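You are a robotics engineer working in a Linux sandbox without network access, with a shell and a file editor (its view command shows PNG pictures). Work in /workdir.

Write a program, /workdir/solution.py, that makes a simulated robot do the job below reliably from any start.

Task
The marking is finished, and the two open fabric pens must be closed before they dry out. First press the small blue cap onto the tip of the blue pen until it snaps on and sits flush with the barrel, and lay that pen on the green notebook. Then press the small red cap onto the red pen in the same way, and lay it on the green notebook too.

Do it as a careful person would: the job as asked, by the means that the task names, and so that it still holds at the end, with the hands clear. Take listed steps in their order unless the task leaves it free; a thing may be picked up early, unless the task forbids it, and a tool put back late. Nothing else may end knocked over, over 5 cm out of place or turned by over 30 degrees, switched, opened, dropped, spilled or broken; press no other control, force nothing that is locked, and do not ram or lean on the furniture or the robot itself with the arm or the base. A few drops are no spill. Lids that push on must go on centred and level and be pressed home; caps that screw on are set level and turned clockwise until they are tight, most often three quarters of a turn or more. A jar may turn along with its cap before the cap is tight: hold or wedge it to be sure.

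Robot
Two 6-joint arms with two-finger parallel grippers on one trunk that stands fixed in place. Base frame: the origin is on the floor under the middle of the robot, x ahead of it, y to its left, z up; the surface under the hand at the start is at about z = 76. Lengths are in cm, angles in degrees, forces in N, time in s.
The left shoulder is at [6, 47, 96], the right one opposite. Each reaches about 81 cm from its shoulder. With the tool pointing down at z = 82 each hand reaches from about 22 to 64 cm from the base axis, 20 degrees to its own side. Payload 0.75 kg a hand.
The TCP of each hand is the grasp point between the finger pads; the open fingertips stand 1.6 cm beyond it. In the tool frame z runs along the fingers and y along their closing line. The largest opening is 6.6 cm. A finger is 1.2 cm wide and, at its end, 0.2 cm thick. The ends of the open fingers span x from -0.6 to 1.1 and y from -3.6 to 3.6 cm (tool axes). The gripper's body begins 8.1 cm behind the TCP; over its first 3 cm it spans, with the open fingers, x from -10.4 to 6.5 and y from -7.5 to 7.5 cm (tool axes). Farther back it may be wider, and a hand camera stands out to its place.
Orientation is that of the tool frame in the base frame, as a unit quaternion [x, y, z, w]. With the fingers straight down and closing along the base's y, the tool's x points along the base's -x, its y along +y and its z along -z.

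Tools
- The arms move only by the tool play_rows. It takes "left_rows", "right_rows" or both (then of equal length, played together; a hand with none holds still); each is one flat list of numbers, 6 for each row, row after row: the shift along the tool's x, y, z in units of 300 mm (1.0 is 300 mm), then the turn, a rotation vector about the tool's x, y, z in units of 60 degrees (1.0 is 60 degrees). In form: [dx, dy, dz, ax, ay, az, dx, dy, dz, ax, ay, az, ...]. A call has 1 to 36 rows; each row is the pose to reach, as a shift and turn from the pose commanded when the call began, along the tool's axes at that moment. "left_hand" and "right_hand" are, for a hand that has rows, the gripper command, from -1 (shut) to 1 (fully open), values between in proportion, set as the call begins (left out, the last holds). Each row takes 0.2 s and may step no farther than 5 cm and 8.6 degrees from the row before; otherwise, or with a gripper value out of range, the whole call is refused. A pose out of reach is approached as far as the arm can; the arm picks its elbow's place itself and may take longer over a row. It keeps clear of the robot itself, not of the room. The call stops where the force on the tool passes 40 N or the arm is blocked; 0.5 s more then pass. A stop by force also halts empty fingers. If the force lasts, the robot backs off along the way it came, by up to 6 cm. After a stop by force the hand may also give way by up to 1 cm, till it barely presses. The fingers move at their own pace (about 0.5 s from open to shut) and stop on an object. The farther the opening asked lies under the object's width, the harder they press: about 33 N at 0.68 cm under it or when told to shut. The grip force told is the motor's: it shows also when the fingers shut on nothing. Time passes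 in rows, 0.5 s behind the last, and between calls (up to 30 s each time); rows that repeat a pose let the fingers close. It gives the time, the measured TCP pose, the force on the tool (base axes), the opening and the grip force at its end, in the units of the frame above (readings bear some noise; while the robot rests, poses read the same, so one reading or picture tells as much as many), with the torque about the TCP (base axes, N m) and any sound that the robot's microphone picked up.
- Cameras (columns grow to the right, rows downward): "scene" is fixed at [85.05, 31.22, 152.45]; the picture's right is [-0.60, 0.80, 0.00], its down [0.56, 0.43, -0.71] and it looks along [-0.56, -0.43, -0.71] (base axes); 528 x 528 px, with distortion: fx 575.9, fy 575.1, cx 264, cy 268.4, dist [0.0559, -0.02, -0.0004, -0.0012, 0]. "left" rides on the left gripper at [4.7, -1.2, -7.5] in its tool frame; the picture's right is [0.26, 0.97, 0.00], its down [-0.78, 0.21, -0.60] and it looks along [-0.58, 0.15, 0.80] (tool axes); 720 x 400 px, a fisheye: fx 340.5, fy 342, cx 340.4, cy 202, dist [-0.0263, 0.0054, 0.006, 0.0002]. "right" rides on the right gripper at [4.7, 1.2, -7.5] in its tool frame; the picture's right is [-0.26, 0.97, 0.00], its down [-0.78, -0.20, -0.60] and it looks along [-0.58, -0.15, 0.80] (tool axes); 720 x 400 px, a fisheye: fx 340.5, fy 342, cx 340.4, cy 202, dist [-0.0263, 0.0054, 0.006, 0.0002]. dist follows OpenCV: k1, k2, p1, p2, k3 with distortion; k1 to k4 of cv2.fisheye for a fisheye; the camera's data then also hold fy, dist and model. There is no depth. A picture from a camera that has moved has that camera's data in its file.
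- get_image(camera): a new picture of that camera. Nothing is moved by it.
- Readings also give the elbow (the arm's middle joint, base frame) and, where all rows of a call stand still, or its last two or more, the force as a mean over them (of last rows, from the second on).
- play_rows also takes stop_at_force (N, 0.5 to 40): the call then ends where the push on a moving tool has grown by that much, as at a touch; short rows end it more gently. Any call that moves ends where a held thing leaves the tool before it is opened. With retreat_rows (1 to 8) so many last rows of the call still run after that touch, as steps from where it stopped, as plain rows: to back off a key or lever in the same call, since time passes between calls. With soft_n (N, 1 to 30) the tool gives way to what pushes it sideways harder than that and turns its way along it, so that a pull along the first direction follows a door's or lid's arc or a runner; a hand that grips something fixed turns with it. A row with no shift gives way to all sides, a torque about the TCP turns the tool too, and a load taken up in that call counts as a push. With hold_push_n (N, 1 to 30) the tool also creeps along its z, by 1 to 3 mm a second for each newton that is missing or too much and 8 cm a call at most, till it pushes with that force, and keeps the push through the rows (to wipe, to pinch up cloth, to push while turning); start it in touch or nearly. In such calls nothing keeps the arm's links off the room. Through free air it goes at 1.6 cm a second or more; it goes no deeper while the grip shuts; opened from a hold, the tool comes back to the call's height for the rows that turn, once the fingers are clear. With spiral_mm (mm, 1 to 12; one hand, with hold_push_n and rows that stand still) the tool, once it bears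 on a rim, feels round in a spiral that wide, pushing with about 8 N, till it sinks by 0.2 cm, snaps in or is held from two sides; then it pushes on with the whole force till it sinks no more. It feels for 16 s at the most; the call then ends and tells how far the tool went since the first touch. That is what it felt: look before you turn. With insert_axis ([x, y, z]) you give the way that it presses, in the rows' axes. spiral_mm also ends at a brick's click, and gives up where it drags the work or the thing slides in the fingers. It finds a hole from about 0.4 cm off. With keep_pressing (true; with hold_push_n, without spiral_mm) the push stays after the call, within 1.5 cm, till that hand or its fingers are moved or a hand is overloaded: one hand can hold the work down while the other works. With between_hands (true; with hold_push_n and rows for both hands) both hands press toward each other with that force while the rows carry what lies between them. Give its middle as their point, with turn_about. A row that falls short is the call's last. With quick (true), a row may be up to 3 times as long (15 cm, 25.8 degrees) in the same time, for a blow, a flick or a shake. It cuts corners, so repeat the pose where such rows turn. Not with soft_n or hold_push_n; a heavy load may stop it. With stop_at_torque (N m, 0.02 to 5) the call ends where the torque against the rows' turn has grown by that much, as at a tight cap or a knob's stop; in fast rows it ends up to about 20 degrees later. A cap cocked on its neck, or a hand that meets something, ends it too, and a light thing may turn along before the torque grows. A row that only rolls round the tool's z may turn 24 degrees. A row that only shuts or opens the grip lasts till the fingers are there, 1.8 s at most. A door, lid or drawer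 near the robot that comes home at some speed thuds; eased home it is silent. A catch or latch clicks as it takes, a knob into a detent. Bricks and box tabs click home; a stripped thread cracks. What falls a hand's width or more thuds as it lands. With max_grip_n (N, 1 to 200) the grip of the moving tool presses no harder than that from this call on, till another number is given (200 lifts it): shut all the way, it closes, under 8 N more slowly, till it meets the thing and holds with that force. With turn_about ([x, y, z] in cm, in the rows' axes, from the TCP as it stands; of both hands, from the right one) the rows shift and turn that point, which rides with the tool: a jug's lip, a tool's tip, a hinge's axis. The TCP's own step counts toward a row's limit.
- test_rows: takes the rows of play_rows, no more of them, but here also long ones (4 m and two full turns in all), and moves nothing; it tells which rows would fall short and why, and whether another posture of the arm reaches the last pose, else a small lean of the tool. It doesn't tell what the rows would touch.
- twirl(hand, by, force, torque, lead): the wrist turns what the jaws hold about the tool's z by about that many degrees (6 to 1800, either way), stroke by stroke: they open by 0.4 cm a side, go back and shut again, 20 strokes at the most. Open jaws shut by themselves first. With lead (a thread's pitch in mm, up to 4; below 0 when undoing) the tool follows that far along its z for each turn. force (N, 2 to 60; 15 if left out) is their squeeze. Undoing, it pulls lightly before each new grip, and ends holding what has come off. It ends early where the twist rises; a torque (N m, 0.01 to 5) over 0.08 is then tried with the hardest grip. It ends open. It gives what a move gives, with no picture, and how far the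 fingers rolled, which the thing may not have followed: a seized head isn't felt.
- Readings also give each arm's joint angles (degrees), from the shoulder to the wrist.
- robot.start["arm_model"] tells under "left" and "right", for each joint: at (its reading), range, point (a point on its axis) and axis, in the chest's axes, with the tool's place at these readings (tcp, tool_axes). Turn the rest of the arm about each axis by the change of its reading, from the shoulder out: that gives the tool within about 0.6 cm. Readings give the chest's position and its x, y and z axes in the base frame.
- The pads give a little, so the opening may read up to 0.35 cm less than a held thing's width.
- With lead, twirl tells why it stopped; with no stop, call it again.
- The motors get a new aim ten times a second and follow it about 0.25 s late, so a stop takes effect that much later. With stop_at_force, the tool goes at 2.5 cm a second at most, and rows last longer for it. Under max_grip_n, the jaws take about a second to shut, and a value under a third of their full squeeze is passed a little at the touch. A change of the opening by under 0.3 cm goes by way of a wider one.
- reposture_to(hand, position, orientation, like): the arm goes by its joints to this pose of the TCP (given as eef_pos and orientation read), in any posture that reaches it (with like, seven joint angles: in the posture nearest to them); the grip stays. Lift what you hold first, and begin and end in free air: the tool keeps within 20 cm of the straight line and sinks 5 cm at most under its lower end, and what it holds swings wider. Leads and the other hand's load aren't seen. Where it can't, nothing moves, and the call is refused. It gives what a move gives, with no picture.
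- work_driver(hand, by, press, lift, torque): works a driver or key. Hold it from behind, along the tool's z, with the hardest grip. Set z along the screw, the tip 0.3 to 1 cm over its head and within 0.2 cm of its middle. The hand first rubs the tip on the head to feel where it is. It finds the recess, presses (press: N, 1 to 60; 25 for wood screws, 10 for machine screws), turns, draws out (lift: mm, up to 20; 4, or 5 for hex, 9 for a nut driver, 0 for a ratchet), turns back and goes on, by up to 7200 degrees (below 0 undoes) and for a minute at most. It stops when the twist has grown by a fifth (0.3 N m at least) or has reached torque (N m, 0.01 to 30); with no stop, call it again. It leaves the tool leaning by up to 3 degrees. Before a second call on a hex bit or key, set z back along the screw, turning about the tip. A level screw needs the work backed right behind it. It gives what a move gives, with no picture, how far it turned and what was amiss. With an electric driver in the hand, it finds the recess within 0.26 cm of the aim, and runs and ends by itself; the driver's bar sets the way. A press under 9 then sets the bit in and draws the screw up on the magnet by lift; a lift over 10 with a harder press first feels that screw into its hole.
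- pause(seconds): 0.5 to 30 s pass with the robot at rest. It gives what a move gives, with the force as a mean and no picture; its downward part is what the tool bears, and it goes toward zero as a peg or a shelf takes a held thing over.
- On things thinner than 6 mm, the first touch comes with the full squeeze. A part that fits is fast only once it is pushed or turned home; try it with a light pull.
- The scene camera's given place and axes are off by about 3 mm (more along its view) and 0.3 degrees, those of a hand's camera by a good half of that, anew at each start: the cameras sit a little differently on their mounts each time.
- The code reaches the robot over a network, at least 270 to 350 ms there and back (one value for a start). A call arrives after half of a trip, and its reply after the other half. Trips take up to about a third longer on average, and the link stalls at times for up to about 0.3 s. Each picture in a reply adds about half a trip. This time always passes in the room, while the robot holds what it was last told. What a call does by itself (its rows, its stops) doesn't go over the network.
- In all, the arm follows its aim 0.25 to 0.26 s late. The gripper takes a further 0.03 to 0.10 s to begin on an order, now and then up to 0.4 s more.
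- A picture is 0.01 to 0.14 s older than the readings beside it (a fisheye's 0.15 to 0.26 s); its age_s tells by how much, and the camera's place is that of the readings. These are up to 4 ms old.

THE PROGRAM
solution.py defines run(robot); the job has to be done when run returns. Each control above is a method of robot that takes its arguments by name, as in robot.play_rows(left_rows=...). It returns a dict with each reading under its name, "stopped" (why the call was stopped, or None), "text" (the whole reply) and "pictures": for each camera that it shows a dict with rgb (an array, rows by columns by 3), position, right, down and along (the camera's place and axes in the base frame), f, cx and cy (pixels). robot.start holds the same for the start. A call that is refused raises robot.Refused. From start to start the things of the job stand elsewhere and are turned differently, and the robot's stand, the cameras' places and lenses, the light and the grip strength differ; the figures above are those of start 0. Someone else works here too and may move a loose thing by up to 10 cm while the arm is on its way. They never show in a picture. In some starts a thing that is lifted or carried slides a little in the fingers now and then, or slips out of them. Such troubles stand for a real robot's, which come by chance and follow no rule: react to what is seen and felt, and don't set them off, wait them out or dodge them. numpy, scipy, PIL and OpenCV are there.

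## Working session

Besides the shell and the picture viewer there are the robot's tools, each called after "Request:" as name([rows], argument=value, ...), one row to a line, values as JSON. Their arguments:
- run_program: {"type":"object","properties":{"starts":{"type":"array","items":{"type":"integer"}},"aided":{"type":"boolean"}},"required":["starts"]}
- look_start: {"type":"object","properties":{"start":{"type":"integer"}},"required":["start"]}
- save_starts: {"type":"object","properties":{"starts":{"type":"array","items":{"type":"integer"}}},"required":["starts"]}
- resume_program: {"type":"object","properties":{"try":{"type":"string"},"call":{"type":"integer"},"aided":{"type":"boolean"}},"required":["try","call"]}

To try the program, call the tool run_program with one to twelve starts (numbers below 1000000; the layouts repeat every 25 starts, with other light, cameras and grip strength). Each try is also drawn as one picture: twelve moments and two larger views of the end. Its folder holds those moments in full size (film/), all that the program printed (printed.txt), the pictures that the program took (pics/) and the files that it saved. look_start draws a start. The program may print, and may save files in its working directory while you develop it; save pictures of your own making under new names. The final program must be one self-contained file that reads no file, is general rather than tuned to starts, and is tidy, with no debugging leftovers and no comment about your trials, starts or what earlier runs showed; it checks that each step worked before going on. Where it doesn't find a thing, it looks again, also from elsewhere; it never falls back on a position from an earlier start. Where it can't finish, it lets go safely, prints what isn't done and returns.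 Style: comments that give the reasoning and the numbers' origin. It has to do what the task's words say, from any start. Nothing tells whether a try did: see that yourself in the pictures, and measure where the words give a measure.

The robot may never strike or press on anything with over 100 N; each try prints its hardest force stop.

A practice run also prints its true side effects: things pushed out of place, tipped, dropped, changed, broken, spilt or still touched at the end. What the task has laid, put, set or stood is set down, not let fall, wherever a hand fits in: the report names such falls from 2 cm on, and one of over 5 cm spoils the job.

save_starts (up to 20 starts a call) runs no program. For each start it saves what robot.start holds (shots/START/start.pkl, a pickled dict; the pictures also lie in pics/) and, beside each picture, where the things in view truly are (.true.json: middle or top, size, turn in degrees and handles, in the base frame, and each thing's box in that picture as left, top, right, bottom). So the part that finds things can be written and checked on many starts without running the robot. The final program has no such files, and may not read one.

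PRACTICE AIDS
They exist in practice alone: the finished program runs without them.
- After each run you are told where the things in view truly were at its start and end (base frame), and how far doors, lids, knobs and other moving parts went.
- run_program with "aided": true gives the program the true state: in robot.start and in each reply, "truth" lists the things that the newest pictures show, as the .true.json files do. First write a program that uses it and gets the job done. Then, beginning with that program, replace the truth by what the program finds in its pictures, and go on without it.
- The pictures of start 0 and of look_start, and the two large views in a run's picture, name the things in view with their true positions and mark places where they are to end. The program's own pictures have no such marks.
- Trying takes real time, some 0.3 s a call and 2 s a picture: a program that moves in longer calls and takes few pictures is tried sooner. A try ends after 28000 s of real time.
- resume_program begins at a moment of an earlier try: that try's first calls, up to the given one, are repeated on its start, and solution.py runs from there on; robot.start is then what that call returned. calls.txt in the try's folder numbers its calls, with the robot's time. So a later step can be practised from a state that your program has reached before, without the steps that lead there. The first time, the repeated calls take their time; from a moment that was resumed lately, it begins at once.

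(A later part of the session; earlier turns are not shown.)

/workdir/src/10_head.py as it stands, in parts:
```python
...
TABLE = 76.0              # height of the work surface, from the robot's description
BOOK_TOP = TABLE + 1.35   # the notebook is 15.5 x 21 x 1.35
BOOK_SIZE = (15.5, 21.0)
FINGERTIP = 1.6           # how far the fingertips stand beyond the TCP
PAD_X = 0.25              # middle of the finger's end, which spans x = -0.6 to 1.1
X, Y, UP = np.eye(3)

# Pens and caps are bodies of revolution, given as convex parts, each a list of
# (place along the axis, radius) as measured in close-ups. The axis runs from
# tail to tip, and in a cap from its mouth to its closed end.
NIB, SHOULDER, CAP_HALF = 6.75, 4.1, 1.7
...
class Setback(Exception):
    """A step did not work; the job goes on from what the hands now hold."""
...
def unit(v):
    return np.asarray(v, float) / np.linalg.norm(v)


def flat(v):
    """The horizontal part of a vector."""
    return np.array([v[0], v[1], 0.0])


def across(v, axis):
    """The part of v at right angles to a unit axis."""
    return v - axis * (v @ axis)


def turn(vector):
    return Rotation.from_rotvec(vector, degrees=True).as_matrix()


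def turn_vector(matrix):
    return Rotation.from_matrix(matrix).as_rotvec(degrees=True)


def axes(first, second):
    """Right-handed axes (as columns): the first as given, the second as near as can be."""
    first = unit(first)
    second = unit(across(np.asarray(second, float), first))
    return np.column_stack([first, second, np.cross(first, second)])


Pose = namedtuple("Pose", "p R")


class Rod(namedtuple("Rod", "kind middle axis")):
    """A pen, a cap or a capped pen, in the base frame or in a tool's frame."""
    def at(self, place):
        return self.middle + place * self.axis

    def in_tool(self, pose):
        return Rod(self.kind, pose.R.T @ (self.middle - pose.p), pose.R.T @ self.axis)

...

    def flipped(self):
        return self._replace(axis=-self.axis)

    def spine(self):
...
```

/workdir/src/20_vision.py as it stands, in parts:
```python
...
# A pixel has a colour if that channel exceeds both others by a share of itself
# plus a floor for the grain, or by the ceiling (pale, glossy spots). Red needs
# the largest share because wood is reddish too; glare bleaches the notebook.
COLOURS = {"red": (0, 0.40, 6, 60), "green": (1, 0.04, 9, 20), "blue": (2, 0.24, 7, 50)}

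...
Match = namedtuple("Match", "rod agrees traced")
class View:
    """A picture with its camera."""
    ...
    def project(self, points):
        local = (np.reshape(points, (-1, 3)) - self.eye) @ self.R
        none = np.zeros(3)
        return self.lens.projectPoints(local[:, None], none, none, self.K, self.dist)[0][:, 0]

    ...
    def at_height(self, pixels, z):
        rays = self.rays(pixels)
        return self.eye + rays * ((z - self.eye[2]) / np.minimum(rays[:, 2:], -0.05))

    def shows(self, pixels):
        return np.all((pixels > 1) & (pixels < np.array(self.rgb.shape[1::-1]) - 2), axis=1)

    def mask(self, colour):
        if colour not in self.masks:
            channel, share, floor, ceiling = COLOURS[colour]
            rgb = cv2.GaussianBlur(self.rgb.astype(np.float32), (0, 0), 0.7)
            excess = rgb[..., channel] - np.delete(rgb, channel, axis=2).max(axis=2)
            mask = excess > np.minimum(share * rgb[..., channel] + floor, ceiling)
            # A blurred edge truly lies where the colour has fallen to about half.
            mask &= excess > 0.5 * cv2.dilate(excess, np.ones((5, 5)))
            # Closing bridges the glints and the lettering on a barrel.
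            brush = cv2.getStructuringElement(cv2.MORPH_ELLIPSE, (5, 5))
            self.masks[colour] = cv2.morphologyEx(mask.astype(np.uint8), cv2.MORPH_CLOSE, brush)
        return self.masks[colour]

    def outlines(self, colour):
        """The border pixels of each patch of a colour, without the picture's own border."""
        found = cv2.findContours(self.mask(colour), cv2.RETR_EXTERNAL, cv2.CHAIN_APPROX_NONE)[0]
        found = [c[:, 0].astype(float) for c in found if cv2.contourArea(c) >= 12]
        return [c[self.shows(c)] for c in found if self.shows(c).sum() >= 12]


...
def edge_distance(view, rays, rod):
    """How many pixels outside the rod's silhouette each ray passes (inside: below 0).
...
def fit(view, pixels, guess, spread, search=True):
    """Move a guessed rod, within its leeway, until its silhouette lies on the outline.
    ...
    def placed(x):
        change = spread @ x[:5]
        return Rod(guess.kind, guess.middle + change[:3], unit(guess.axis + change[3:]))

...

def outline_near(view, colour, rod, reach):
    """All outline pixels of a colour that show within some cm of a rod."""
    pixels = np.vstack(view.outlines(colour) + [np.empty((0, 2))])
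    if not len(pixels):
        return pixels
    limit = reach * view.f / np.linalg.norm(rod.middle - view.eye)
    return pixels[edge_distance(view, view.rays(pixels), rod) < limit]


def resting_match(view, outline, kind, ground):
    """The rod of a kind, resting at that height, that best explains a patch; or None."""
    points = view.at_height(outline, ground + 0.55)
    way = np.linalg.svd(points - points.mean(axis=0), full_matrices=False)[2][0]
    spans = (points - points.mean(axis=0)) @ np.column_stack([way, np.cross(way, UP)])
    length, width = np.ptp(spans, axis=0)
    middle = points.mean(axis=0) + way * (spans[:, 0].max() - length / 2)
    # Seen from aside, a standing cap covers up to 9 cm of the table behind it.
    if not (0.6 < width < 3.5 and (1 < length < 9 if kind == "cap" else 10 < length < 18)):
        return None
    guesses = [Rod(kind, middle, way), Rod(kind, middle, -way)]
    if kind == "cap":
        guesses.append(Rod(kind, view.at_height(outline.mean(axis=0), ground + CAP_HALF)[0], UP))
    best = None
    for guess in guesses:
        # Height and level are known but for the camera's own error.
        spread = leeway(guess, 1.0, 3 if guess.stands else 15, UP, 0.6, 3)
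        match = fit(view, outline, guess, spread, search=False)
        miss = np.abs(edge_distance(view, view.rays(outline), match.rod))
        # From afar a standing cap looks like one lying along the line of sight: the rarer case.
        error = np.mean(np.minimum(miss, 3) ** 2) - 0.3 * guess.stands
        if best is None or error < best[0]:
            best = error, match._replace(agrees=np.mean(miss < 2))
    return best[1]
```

```bash
cd /workdir && cat > /tmp/d.py <<'E'
for f in ('src/10_head','src/20_vision','dev/draw'): exec(open(f'{f}.py').read())
def book(points):
    best=None
    for a in range(0,180,2):
        R=turn(a*UP); s=points@R; lo,hi=s.min(0),s.max(0); ex=(hi-lo)[:2]-(21,15.5)
        c=np.prod((hi-lo)[:2])+60*np.maximum(ex,0).sum()
        if best is None or c<best[0]: best=c,R@((lo+hi)/2),a,ex
    return best[1:]
for s in range(40):
    d=f'shots/{s}'; st=pickle.load(open(d+'/start.pkl','rb')); T=json.load(open(d+'/pics/000_scene.true.json'))['things']
    nb=[t for t in T if t['name']=='notebook'][0]; o=[]
    for c in('scene','right'):
        v=View(st['pictures'][c]); ps=[v.at_height(x,BOOK_TOP-.5) for x in v.outlines('green')]
        near=[p for p in ps if np.linalg.norm(p.mean(0)-nb['centre'])<16]; far=[(len(p),p.mean(0).round()[:2].tolist()) for p in ps if np.linalg.norm(p.mean(0)-nb['centre'])>=16 and np.linalg.norm(p.mean(0)[:2])<130]
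        if near:
            m,a,ex=book(np.vstack(near)); o.append(f'{c} {(m-nb["centre"])[:2]} {(a-nb["yaw"])%180-90:.0f} {ex} {far}')
        else: o.append(f'{c} none {far}')
    print(s,*o,sep=' | ')
E
python3 /tmp/d.py
```

```text
0 | scene [0.77 0.12] 0 [ 0.26 -0.3 ] [] | right [0.73 1.13] 4 [ 1.19 -0.18] []
1 | scene [-0.68  0.49] -1 [0.29 0.38] [] | right [0.37 1.06] 1 [0.32 0.37] []
2 | scene [ 1.32 -1.33] -3 [1.93 0.29] [] | right [ 0.68 -0.78] 1 [ 1.15 -0.14] []
3 | scene [-0.11 -0.99] 0 [1.07 0.04] [] | right [-1.29 -0.15] -6 [ 0.37 -0.22] []
4 | scene [-1.99  9.85] 0 [-20.54  -6.05] [] | right [ 0.57 -1.31] 4 [-0.11  0.  ] []
5 | scene [ 0.08 -0.18] 0 [-0.16 -0.37] [] | right [-2.38 -4.62] 18 [-0.21 -1.22] []
6 | scene [ 0.28 -0.44] 1 [ 0.22 -0.16] [] | right [ 0.42 -0.01] 5 [ 0.92 -0.12] []
7 | scene [-1.3  -0.27] 0 [ 1.33 -0.  ] [] | right [ 0.87 -0.53] -4 [0.49 1.08] []
8 | scene [-1.06  0.33] 0 [ 0.5  -2.91] [] | right [3.45 0.01] 2 [3.19 0.65] []
9 | scene [-10.18   0.33] -71 [ -4.59 -10.66] [] | right [ 1.45 -0.73] 3 [1.57 0.3 ] []
10 | scene [0.71 0.8 ] 0 [ 0.24 -0.51] [] | right [-1.78  0.19] 4 [-0.19 -0.42] []
11 | scene [0.65 0.11] 1 [ 0.92 -0.1 ] [] | right [1.27 0.5 ] -5 [0.52 0.3 ] []
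12 | scene [ 0.08 -0.91] 0 [1.52 0.21] [] | right [ 0.02 -1.31] -2 [-0.06 -0.36] []
13 | scene [ 0.2  -0.47] 0 [0.17 0.26] [] | right [1.55 0.84] 0 [0.79 0.44] []
14 | scene [ 0.05 -0.83] 0 [ 0.43 -0.01] [] | right [ 2.53 -0.83] 2 [2.05 0.39] []
15 | scene [-0.19 -0.2 ] 1 [ 1.16 -0.2 ] [] | right [ 0.77 -1.7 ] -3 [ 1.07 -0.06] []
16 | scene [-0.1 -0.6] 1 [ 1.11 -0.34] [] | right [ 0.84 -0.92] 1 [0.88 0.1 ] []
17 | scene [-0.32 -0.2 ] 0 [ 0.68 -0.06] [] | right [0.06 0.5 ] 0 [ 0.75 -0.23] []
18 | scene [-0.28 -0.56] 0 [ 0.63 -0.19] [] | right [-0.77  0.5 ] -2 [ 1.   -0.04] []
19 | scene [ 0.21 -0.36] 0 [ 0.65 -0.13] [] | right [-0.45 -0.58] 2 [ 0.35 -0.26] []
20 | scene [-0.8   0.12] 0 [ 0.75 -0.33] [] | right [ 0.63 -0.75] 0 [ 0.89 -0.16] []
21 | scene [0.66 0.49] -1 [ 0.48 -0.22] [] | right [-0.59  1.35] 3 [0.81 0.01] []
22 | scene [-0.02  0.67] 0 [ 0.38 -0.59] [] | right [-0.39  0.13] 2 [ 0.02 -0.52] []
23 | scene [0.74 0.59] 1 [0.46 0.31] [] | right [-1.78  0.46] -1 [-0.   -0.53] []
24 | scene [-0.29  0.38] 0 [ 1.02 -0.45] [] | right [2.88 0.58] 6 [2.6  0.48] []
25 | scene [-0.61  0.14] 0 [0.68 0.15] [] | right [2.14 1.88] 4 [2.37 0.4 ] []
26 | scene [-0.2  0.1] -1 [0.56 0.22] [] | right [0.77 1.4 ] 1 [0.57 0.46] []
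27 | scene [-0.31  0.16] 1 [ 0.37 -0.25] [] | right [ 0.37 -0.98] 1 [ 1.26 -0.17] []
28 | scene [-0.32 -0.02] 0 [ 0.43 -0.44] [] | right [-0.91  0.03] -6 [ 0.38 -0.23] []
29 | scene [-0.62  0.15] 0 [ 0.82 -0.36] [] | right [ 1.81 -0.53] 4 [0.8  0.92] []
30 | scene [ 0.27 -0.04] 0 [0.14 0.92] [] | right [1.15 0.49] 0 [ 2.01 -4.77] []
31 | scene [-0.1  -0.35] 1 [ 0.57 -0.15] [] | right [0.59 0.42] 5 [1.53 0.03] []
32 | scene [-0.45 -0.29] 0 [ 0.14 -0.32] [] | right [ 0.87 -0.24] -2 [0.44 0.71] []
33 | scene [-1.09 -0.87] -2 [-1.21 -0.23] [] | right [3.43 0.2 ] 0 [3.17 0.61] []
34 | scene [ 0.1  -0.79] 1 [ 0.26 -0.35] [] | right [ 1.1  -0.86] 3 [ 0.84 -0.14] []
35 | scene [-0.25 -0.1 ] 0 [ 0.92 -0.38] [] | right [-0.59  0.09] 4 [ 0.18 -0.35] []
36 | scene [0.48 0.36] -1 [0.32 0.02] [] | right [1.16 0.53] -5 [0.67 0.33] []
37 | scene [-0.25 -0.43] 0 [ 0.59 -0.26] [] | right [-0.03 -1.33] 0 [ 0.13 -0.43] []
38 | scene [ 0.28 -0.02] 0 [ 0.75 -0.03] [] | right [1.28 0.86] 0 [0.74 0.09] []
39 | scene [0.36 0.75] 0 [ 0.72 -0.22] [] | right [ 2.22 -0.59] 2 [2.   0.37] []
```

```bash
cd /workdir && python3 - <<'E'
import re
s=open('src/10_head.py').read()
s=s.replace('''Pose = namedtuple("Pose", "p R")
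''','''class Pose(namedtuple("Pose", "p R")):
    """A tool's place and axes."""

    def shifted(self, by):
        return Pose(self.p + by, self.R)

    def backed(self, by):
        return self.shifted(-by * self.R[:, 2])
''')
s=s.replace('''    def flipped(self):
        return self._replace(axis=-self.axis)
''','''    def changed(self, change):
        return Rod(self.kind, self.middle + change[:3], unit(self.axis + change[3:]))
''')
s=s.replace('''FINGERTIP = 1.6           # how far the fingertips stand beyond the TCP
PAD_X = 0.25              # middle of the finger's end, which spans x = -0.6 to 1.1
X, Y, UP = np.eye(3)
''','''X, Y, UP = np.eye(3)
# Where a barrel sits in the fingers: in the middle of their ends (x = -0.6 to 1.1)
# and a little more than its radius behind their tips (z = 1.6).
PADS = np.array([0.25, 0.0, 0.9])
''')
s=s.replace("BOOK_SIZE = (15.5, 21.0)","BOOK_SIZE = np.array([21.0, 15.5])").replace("15.5 x 21 x 1.35","21 x 15.5 x 1.35")
open('src/10_head.py','w').write(s)

s=open('src/20_vision.py').read()
s=s.replace('''COLOURS = {"red": (0, 0.40, 6, 60), "green": (1, 0.04, 9, 20), "blue": (2, 0.24, 7, 50)}''','''COLOURS = {"red": (0, 0.28, 4, 55), "green": (1, 0.04, 9, 20), "blue": (2, 0.2, 4, 40)}''')
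s=s.replace('''# plus a floor for the grain, or by the ceiling (pale, glossy spots). Red needs
# the largest share because wood is reddish too; glare bleaches the notebook.''','''# plus a floor for the grain, or by the ceiling (pale, glossy spots). Red needs
# the largest share because the room is warm in tone; glare bleaches the notebook.''')
s=s.replace('''(0, 0), 0.7)
            excess = rgb[..., channel] - np.delete(rgb, channel, axis=2).max(axis=2)
            mask = excess > np.minimum(share * rgb[..., channel] + floor, ceiling)
''','''(0, 0), 0.9)
            excess = rgb[..., channel] - np.delete(rgb, channel, axis=2).max(axis=2)
            mask = excess > np.minimum(share * rgb[..., channel] + floor, ceiling)
            if colour == "red":
                # The pen has as much blue in it as green; crimson cloth has more, wood less.
                tint = cv2.GaussianBlur(rgb[..., 2] - rgb[..., 1], (0, 0), 1.0)
                mask &= (tint < 0.04 * excess + 4) & (tint > -0.45 * excess)
''')
a=s.index('SEEDS = '); b=s.index('def outline_near')
s=s[:a]+'''def fit(sights, placed, count, roaming=0):
    """The parameters at which the silhouettes of some rods lie best on their outlines.

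    Each sight is a view with outline pixels. placed turns the parameters, which are
    expected at 0 with a sigma of 1, into a list of rods for each sight. The first few
    (roaming) are also tried from other beginnings. Outline far from any silhouette
    (a finger in front, a glint, the clip) counts ever less as the tolerance narrows.
    """
    rays = [view.rays(pixels[::1 + len(pixels) // 260]) for view, pixels in sights]
    trust = 0.5   # neighbouring pixels err together
    steps = np.eye(count + 1)   # one more for a mask that is a little too thin or too thick

    def misses(x):
        each = [np.min([edge_distance(view, some, rod) for rod in rods], axis=0)
                for (view, _), some, rods in zip(sights, rays, placed(x[:-1]))]
        return np.concatenate(each) + 0.3 * x[-1]

    def cost(x, tolerance):
        miss = misses(x)
        square = (miss / tolerance) ** 2
        # Shadows and fingers explain outline inside a silhouette, but not outside it.
        blame = np.where(miss > tolerance, 1.5, 1.0) * square / (1 + square)
        return trust * tolerance ** 2 * blame.sum() + x @ x

    def refine(x):
        for tolerance in (8, 6, 6, 4, 4, 3, 3, 2, 2, 2):
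            miss = misses(x)
            slope = np.column_stack([(misses(x + 0.01 * d) - miss) / 0.01 for d in steps])
            weighted = slope.T * trust / (1 + (miss / tolerance) ** 2) ** 2
            step = np.linalg.solve(weighted @ slope + steps, weighted @ miss + x)
            x = x - step / max(1.0, np.abs(step).max())
        return x

    beginnings = [np.zeros(count + 1)]
    if roaming:
        others = np.random.default_rng(0).normal(size=(150, roaming)) @ steps[:roaming]
        beginnings += sorted(others, key=lambda x: cost(x, 6))[:3]
    return min(map(refine, beginnings), key=lambda x: cost(x, 2))[:-1]


def judge(view, pixels, rod):
    miss = edge_distance(view, view.rays(pixels), rod)
    on_edge = np.sum(np.abs(miss) < 2)
    spine = view.project(rod.spine())
    length = np.linalg.norm(np.diff(spine[view.shows(spine)], axis=0), axis=1).sum()
    width = 1.2 * view.f / np.linalg.norm(rod.middle - view.eye)
    # A traced border has about 0.9 pixels for each pixel of its length.
    traced = on_edge / (0.9 * (2 * length + 2.4 * width))
    return Match(rod, on_edge / max(1, np.sum(miss < max(6, width))), traced)


def locate(view, colour, guess, spread):
    """Find a rod in a picture, within the leeway of a guess."""
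    pixels = outline_near(view, colour, guess, 1 + 2.5 * np.abs(spread[:3]).max())
    if len(pixels) < 12:
        return Match(guess, 0.0, 0.0)
    best = fit([(view, pixels)], lambda x: [[guess.changed(spread @ x)]], 5, roaming=5)
    return judge(view, pixels, guess.changed(spread @ best))


'''+s[b:]
a=s.index('        match = fit(view, outline')
s=s[:a]+'''        x = fit([(view, outline)], lambda x: [[guess.changed(spread @ x)]], 5)
        rod = guess.changed(spread @ x)
        miss = np.abs(edge_distance(view, view.rays(outline), rod))
        # From afar a standing cap looks like one lying along the line of sight: the rarer case.
        error = np.mean(np.minimum(miss, 3) ** 2) - 0.3 * guess.stands
        if best is None or error < best[0]:
            best = error, rod
    return judge(view, outline, best[1])


def on_green(view, outline):
    """Whether a patch is ringed by the notebook's green (less its lettering and shadows)."""
    patch = cv2.fillConvexPoly(np.zeros(view.rgb.shape[:2], np.uint8),
                               cv2.convexHull(outline.astype(np.int32)), 1)
    ring = cv2.dilate(patch, np.ones((15, 15))) > cv2.dilate(patch, np.ones((9, 9)))
    return view.mask("green")[ring].mean() > 0.6


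def resting_rods(view, colour, kind):
    """The rods of a colour and kind that a picture shows at rest, the clearest first."""
    matches = [resting_match(view, outline, kind, BOOK_TOP if on_green(view, outline) else TABLE)
               for outline in view.outlines(colour)]
    good = [m for m in matches if m and m.agrees > 0.65 and m.traced > 0.55]
    return [m.rod for m in sorted(good, key=lambda m: -m.agrees * min(m.traced, 1))]


class Book(namedtuple("Book", "middle R size")):
    """The rectangle round what has been seen of the notebook, its long side first."""

    @classmethod
    def around(cls, points):
        def boxed(yaw):
            R = turn(yaw * UP)
            low, high = (points @ R).min(axis=0), (points @ R).max(axis=0)
            return cls(R @ (low + high) / 2, R, (high - low)[:2])

        def waste(book):
            # Three corners fit two equal boxes; the one along the diagonal is too long.
            return np.prod(book.size + 3 * np.maximum(book.size - BOOK_SIZE, 0))

        return min(map(boxed, range(0, 180, 2)), key=waste)

    @property
    def whole(self):
        return bool(np.all(np.abs(self.size - BOOK_SIZE - 0.8) < 1.9))

    def margins(self, points):
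        """How far inside the edge each point lies."""
        return (BOOK_SIZE / 2 - np.abs((points - self.middle) @ self.R)[:, :2]).min(axis=1)


def green_points(view):
    """The border of all green on the table; the notebook's sides show below its top."""
    patches = [view.at_height(outline, BOOK_TOP - 0.5) for outline in view.outlines("green")]
    patches = [p for p in patches if np.ptp(p, axis=0).max() > 3 and np.abs(p).max() < 110]
    return np.vstack(patches + [np.empty((0, 3))])

'''
open('src/20_vision.py','w').write(s)
E
cat > src/30_arm.py <<'E'

# ------------------------------------------------------------------ moving

OPEN, AJAR = 6.6, 3.0   # openings: to see between the fingers, and to go round a rod
STRAIGHT = np.column_stack([-UP, Y, X])   # the tool's axes on a level forearm, wrist at zero


class Arm:
    """One arm: where it is, where it was sent, and what it holds."""

    def __init__(self, robot, readings, side):
        self.robot, self.readings, self.side = robot, readings, side
        model = robot.start["arm_model"][side]
        joints = np.array([model["point"][i] for i in (1, 3, 5)] + [model["tcp"]], float)
        self.shoulder = joints[0] + robot.start["chest position"]
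        self.upper, self.fore, self.hand = np.linalg.norm(np.diff(joints, axis=0), axis=1)
        self.mirror = np.array([1, np.sign(self.shoulder[1]), 1])   # y toward its own side
        self.aim = self.pose      # the pose last commanded
        self.lead = -0.7 * UP     # how far a command must lie beyond its goal
        self.held = None          # the rod in the fingers, in the tool's frame
        self.other = None

    @property
    def pose(self):
        turned = Rotation.from_quat(self.readings[self.side + "_orientation"])
        return Pose(np.array(self.readings[self.side + "_eef_pos"], float), turned.as_matrix())

    @property
    def opening(self):
        return self.readings[self.side + "_grip_width"]

    def outward(self, point):
        return unit(flat(point - self.shoulder))

    def sideways(self, point):
        return np.cross(UP, self.outward(point))

    def hanging(self, point):
        """The pose at a point with the fingers down and the wrist's roll at zero."""
        return Pose(point, axes(-self.outward(point), self.sideways(point)))

    def forearm(self, pose):
        """The forearm's axes, with the elbow up, and the distance from shoulder to wrist."""
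        way = pose.backed(self.hand).p - self.shoulder
        stretch = np.linalg.norm(way)
        cos = (stretch ** 2 + self.fore ** 2 - self.upper ** 2) / (2 * stretch * self.fore)
        slope = np.arccos(min(cos, 1.0)) - np.arcsin(way[2] / stretch)
        return Rotation.from_euler("ZY", [np.arctan2(way[1], way[0]), slope]).as_matrix(), stretch

    def wrist(self, pose):
        """The wrist's twist, bend and roll, in the posture with the least twist."""
        relative = self.forearm(pose)[0].T @ pose.R @ STRAIGHT.T
        angles = Rotation.from_matrix(relative).as_euler("XYX", degrees=True)
        if abs(angles[0]) > 90:
            angles = angles * [1, -1, 1] - np.sign(angles) * [180, 0, 180]
        return angles

    def strain(self, pose):
        """A price for a pose, on a par with degrees of lean; infinite if out of reach."""
        stretch = self.forearm(pose)[1]
        twist, bend, roll = self.wrist(pose)
        # The joints' ranges less a margin. A straight wrist cannot turn sideways, and near
        # the full stretch of 60.6 the joints' friction reads as a force that stops the call.
        if not (20 < stretch < 57.8 and abs(twist) < 75 and abs(roll) < 168
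                and -98 < bend < 120 and abs(bend) > 10):
            return np.inf
        return 4 * max(0, stretch - 54) ** 2 + max(0, 25 - abs(bend)) + max(0, abs(roll) - 155)

    def path(self, goal):
        """Rows along a straight line, with the wrist's joints turning evenly.

        Turning the tool itself evenly could flip the wrist where it passes straight.
        """
        start = self.aim
        first, last = self.wrist(start), self.wrist(goal)
        count = 1 + int(max(np.linalg.norm(goal.p - start.p) / 3.5, np.abs(last - first).max() / 7))
        while True:
            poses = [start]
            for share in np.arange(1, count) / count:
                angles = first + share * (last - first)
                bent = Rotation.from_euler("XYX", angles, degrees=True).as_matrix() @ STRAIGHT
                pose = Pose(start.p + share * (goal.p - start.p), poses[-1].R)
                for _ in range(20):   # the forearm's slope depends in turn on the tool's axes
                    change = turn_vector(self.forearm(pose)[0] @ bent @ pose.R.T)
                    pose = Pose(pose.p, turn(0.7 * change) @ pose.R)
                poses.append(pose)
            poses.append(goal)
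            largest = max(np.linalg.norm(turn_vector(a.R.T @ b.R)) for a, b in zip(poses, poses[1:]))
            if largest < 8:   # a row may turn by 8.6
                return poses[1:]
            if count > 100:
                raise Setback(f"the {self.side} arm has no smooth way there")
            count = 1 + int(count * largest / 7.5)

    def play(self, poses, opening=None):
        """Go through these poses; return what was heard on the way."""
        heard = ""
        for first in range(0, len(poses), 20):   # so a call turns by less than half a turn
            batch, (p, R) = poses[first:first + 20], self.aim
            rows = [(R.T @ (to.p - p) / 30, turn_vector(R.T @ to.R) / 60) for to in batch]
            order = {self.side + "_rows": np.ravel(rows).tolist()}
            if opening is not None:
                order[self.side + "_hand"] = 2 * opening / OPEN - 1
            reply = self.robot.play_rows(**order)
            self.readings.update(reply)
            heard += str(reply.get("heard", ""))
            # After a stop or a shortfall, rows count from where the arm got to.
            short = np.linalg.norm(batch[-1].p - self.pose.p) > 3 and "short" in reply["text"]
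            self.aim = self.pose if reply["stopped"] or short else batch[-1]
            self.check_grip()
            if reply["stopped"] or short:
                raise Setback(f"the {self.side} arm stopped: {reply['stopped'] or 'out of reach'}")
        return heard

    def check_grip(self):
        # A barrel or cap reads about 1, empty fingers read 0.
        if self.held and self.opening < 0.4:
            self.held = None
            raise Setback(f"the {self.side} hand has lost what it held")

    def shift(self, by):
        count = 1 + int(np.linalg.norm(by) / 2)
        return self.play([self.aim.shifted(by * (i + 1) / count) for i in range(count)])

    def travel(self, goal, opening=None):
        """Go to a pose in free air, first rising over the standing caps if need be."""
        if self.pose.p[2] < TABLE + 7:
            self.shift((TABLE + 9 - self.aim.p[2]) * UP)
        self.play(self.path(goal) + [goal], opening)

    def settle(self, goal, back=UP, tolerance=0.2, opening=None):
        """Bring the readings to a pose, coming from the given direction.

        Friction leaves the tool off its command, but by much the same whenever it comes
        the same way. So each try makes the same detour and leads by the last miss.
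        """
        detour = 3 * back + 0.6 * self.sideways(goal.p) - 0.6 * self.outward(goal.p)
        for _ in range(4):
            aim = goal.shifted(self.lead)
            way_in = [aim.shifted(detour)] + [aim.shifted(by * back) for by in (3, 2, 1, 0.4, 0)]
            self.play(self.path(way_in[0]) + way_in, opening)
            miss = goal.p - self.pose.p
            self.lead = np.clip(self.lead + miss, -2, 2)
            if np.linalg.norm(miss - 0.5 * back * (miss @ back)) < tolerance:
                break

    def lower(self, lowest):
        """Sink until the hand or its load rests on something; tell whether it does.

        The force readings are mostly friction, so the touch shows as a height that no
        longer follows. At 7 N for each cm of command, two steps press with about 4 N.
        """
        self.shift(-0.8 * UP)   # takes up the joints' slack
        heights = [self.pose.p[2]]
        while heights[-1] > lowest:
            self.shift(-0.3 * UP)
            heights.append(self.pose.p[2])
            if len(heights) > 2 and heights[-3] - heights[-1] < 0.22:
                self.shift(0.7 * UP)   # eases the push; friction keeps the hand where it is
                return True
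        return False

    def grip(self, rod):
        """Shut the fingers on a rod that was seen between them."""
        self.play([self.aim] * 4, 0.0)
        if not 0.6 < self.opening < 1.6:
            self.release()
            raise Setback(f"the {self.side} hand missed the {rod.kind}")
        _, middle, axis = rod.in_tool(self.pose)
        self.held = Rod(rod.kind, across(middle, Y), unit(across(axis, Y)))   # the pads centre it

    def release(self):
        self.held = None
        self.play([self.aim] * 3, AJAR)


def pose_for(held, rod, closing):
    """The tool's pose that brings a held rod onto another, the fingers closing that way."""
    R = axes(rod.axis, closing) @ axes(held.axis, Y).T
    return Pose(rod.middle - R @ held.middle, R)


def easiest(arm, offers):
    """The best of some (price, pose) offers, or None if the arm reaches none."""
    best, least = None, np.inf
    for price, pose in sorted(offers, key=lambda offer: offer[0]):
        if price >= least:
            break
        price += arm.strain(pose)
        if price < least:
            best, least = pose, price
    return best


def attitudes(arm, rod):
    """Ways to hold the tool over a resting rod, each with its price.

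    Leaning gains reach. Along a lying rod it does no harm while the gripper's body
    (8.1 back; 6.5 and 10.4 out) clears the table; across it, one finger ends higher.
    The tip is to point away from the camera, so that a level hand holds it upward.
    """
    if rod.stands:
        R = arm.hanging(rod.middle).R
        return [(lean, R @ turn(-lean * Y)) for lean in range(0, 45, 5)]
    R = axes(-flat(rod.axis), np.cross(UP, rod.axis))
    return [(abs(lean) + 3 * abs(roll) + 2 * abs(skew), R @ turn(skew * UP) @ turn(roll * X) @ turn(-lean * Y))
            for lean, roll, skew in product(range(-30, 50, 5), range(-21, 22, 7), (-14, 0, 14))]


def grip_pose(arm, rod, place):
    """The pose to grip a resting rod at a place along it, or None."""
    return easiest(arm, [(price, Pose(rod.at(place) - R @ PADS, R)) for price, R in attitudes(arm, rod)])


def viewing_pose(arm, rod):
    """A pose 9 above the table that shows all of a resting rod, or None."""
    # The picture ends at x = 4.4 in the tool's frame; leave room for a rough guess.
    edge = -1.0 if rod.kind == "cap" else 1.5

    def above(R):
        pose = Pose(rod.spine()[0] - edge * R[:, 0], R)
        return pose.backed((pose.p[2] - TABLE - 9) / R[2, 2])

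    return easiest(arm, [(price, above(R)) for price, R in attitudes(arm, rod)])

E
grep -n -i -B2 -A2 "short\|reach" runs/007_start25/printed.txt | head; python3 - <<'E'
import pickle
L=pickle.load(open('/workdir/runs/007_start25/log.pkl','rb'))
for tag,rep,cmd,last in L:
    t=[l for l in rep.get('text','').split('\n') if not l.startswith(('left_','right_','chest','t:','left joints','right joints'))]
    if t and tag in('c','start','cap'): print(tag,t,rep.get('stopped'),[k for k in rep if not k.startswith(('left','right'))])
E
```

```text
c ["right hand out of reach, approached as far as the arm can: row 6 (row 6: the arm can't take that pose from this posture; short by 0.6 cm and 1.0 degrees)"] None ['stopped', 'text', 't', 'chest position', 'chest axes', 'truth', 'pictures']
cap ['taken'] None ['stopped', 'text', 'taken', 'truth', 'pictures']
cap ['taken'] None ['stopped', 'text', 'taken', 'truth', 'pictures']
```

```bash
cd /workdir && tail -22 runs/007_start25/printed.txt | cut -c1-220; tail -12 runs/007_start25/calls.txt | cut -c1-200
```

```text
2.5 a l at [41.7  13.65 82.01] err [-0.3  -0.05  0.51] [-0.11  0.23  0.  ] F [-14.0, 12.1, 1.7] w 6.59 0.1  
2.5 a r at [ 37.79 -10.08  98.33] err [-0.21 -0.08  0.33] [ 0.03 -0.11 -0.23] F [-14.5, -16.8, -7.4] w 6.59 0.0  
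     q [42.9 36.6 82.5  0.3 61.  42.8] qc-q [-0.13  0.76 -0.43 -0.26 -0.4  -0.1 ] M [0.26, 0.19, 0.01]
     q [49.3 26.6 66.9  0.  86.5 19.5] qc-q [-0.18  0.56 -0.25  0.01 -0.26 -0.32] M [0.14, -0.29, -0.03]
4.5 a l at [34.01 13.68 79.58] err [ 0.01 -0.02 -0.92] [0.8  0.92 0.  ] F [12.1, -14.0, -6.6] w 6.59 0.1  
     q [49.9 31.4 97.8  0.3 52.  49.6] qc-q [ 0.04 -1.73  0.93 -0.26 -0.37  0.26] M [0.19, 0.2, 0.02]
7.0 a l at [34.14 24.68 94.39] err [ 0.14 -0.32 -0.61] [0.   0.46 0.  ] F [10.9, -9.1, -1.3] w 6.59 0.1  
     q [ 38.2   4.3 107.4   0.4  68.7  38.1] qc-q [-0.05 -1.16  0.24 -0.37  0.56 -0.  ] M [-0.12, -0.27, 0.01]
181.9 c r at [30.78 -9.58 85.12] err [2.09 0.19 3.66] [-4.4   5.78 -4.05] F [0.9, 1.9, 1.6] w 6.59 0.1  
     q [ 59.8  14.3 125.6 -77.3   7.7  88.7] qc-q [  2.91   5.88   7.52 -76.47  12.99  75.25] M [-0.17, -0.13, -0.21]
185.4 c r at [ 31.83 -28.88  98.87] err [1.83 1.12 3.87] [-5.39  6.54 -2.52] F [-3.4, -2.2, -8.1] w 6.59 0.1  
     q [ 35.3  -1.  105.4  -0.4  84.1  37.9] qc-q [ -0.03  -6.98  15.24   0.42 -16.72  -2.69] M [0.07, -0.22, 0.02]
188.1 c l at [24.89 -1.79 89.92] err [0.1  0.55 0.27] [0.3  0.16 0.27] F [-3.6, 15.3, 0.5] w 6.59 0.1  
     q [ 76.6  23.1  96.1 -34.1  39.3  62.7] qc-q [ 0.31  1.   -0.93 -0.39 -0.29  0.32] M [0.31, 0.05, 0.21]
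189.5 c l at [28.42 -5.37 83.61] err [-0.36 -0.03  0.45] [-0.2  -0.01 -0.19] F [-3.8, 18.7, 1.9] w 6.59 0.0  
     q [ 76.4  39.5  81.6 -42.3  44.6  81.5] qc-q [-0.4   0.71 -0.33 -0.22 -0.25  0.12] M [-0.21, 0.13, -0.1]
216 175.8 s play_rows
217 176.1 s get_image
218 177.4 s play_rows
219 177.7 s get_image
220 178.9 s play_rows
221 179.2 s get_image
222 181.9 s play_rows
223 182.3 s get_image
224 185.4 s play_rows
225 188.1 s play_rows
226 189.5 s play_rows
227 189.8 s get_image
```

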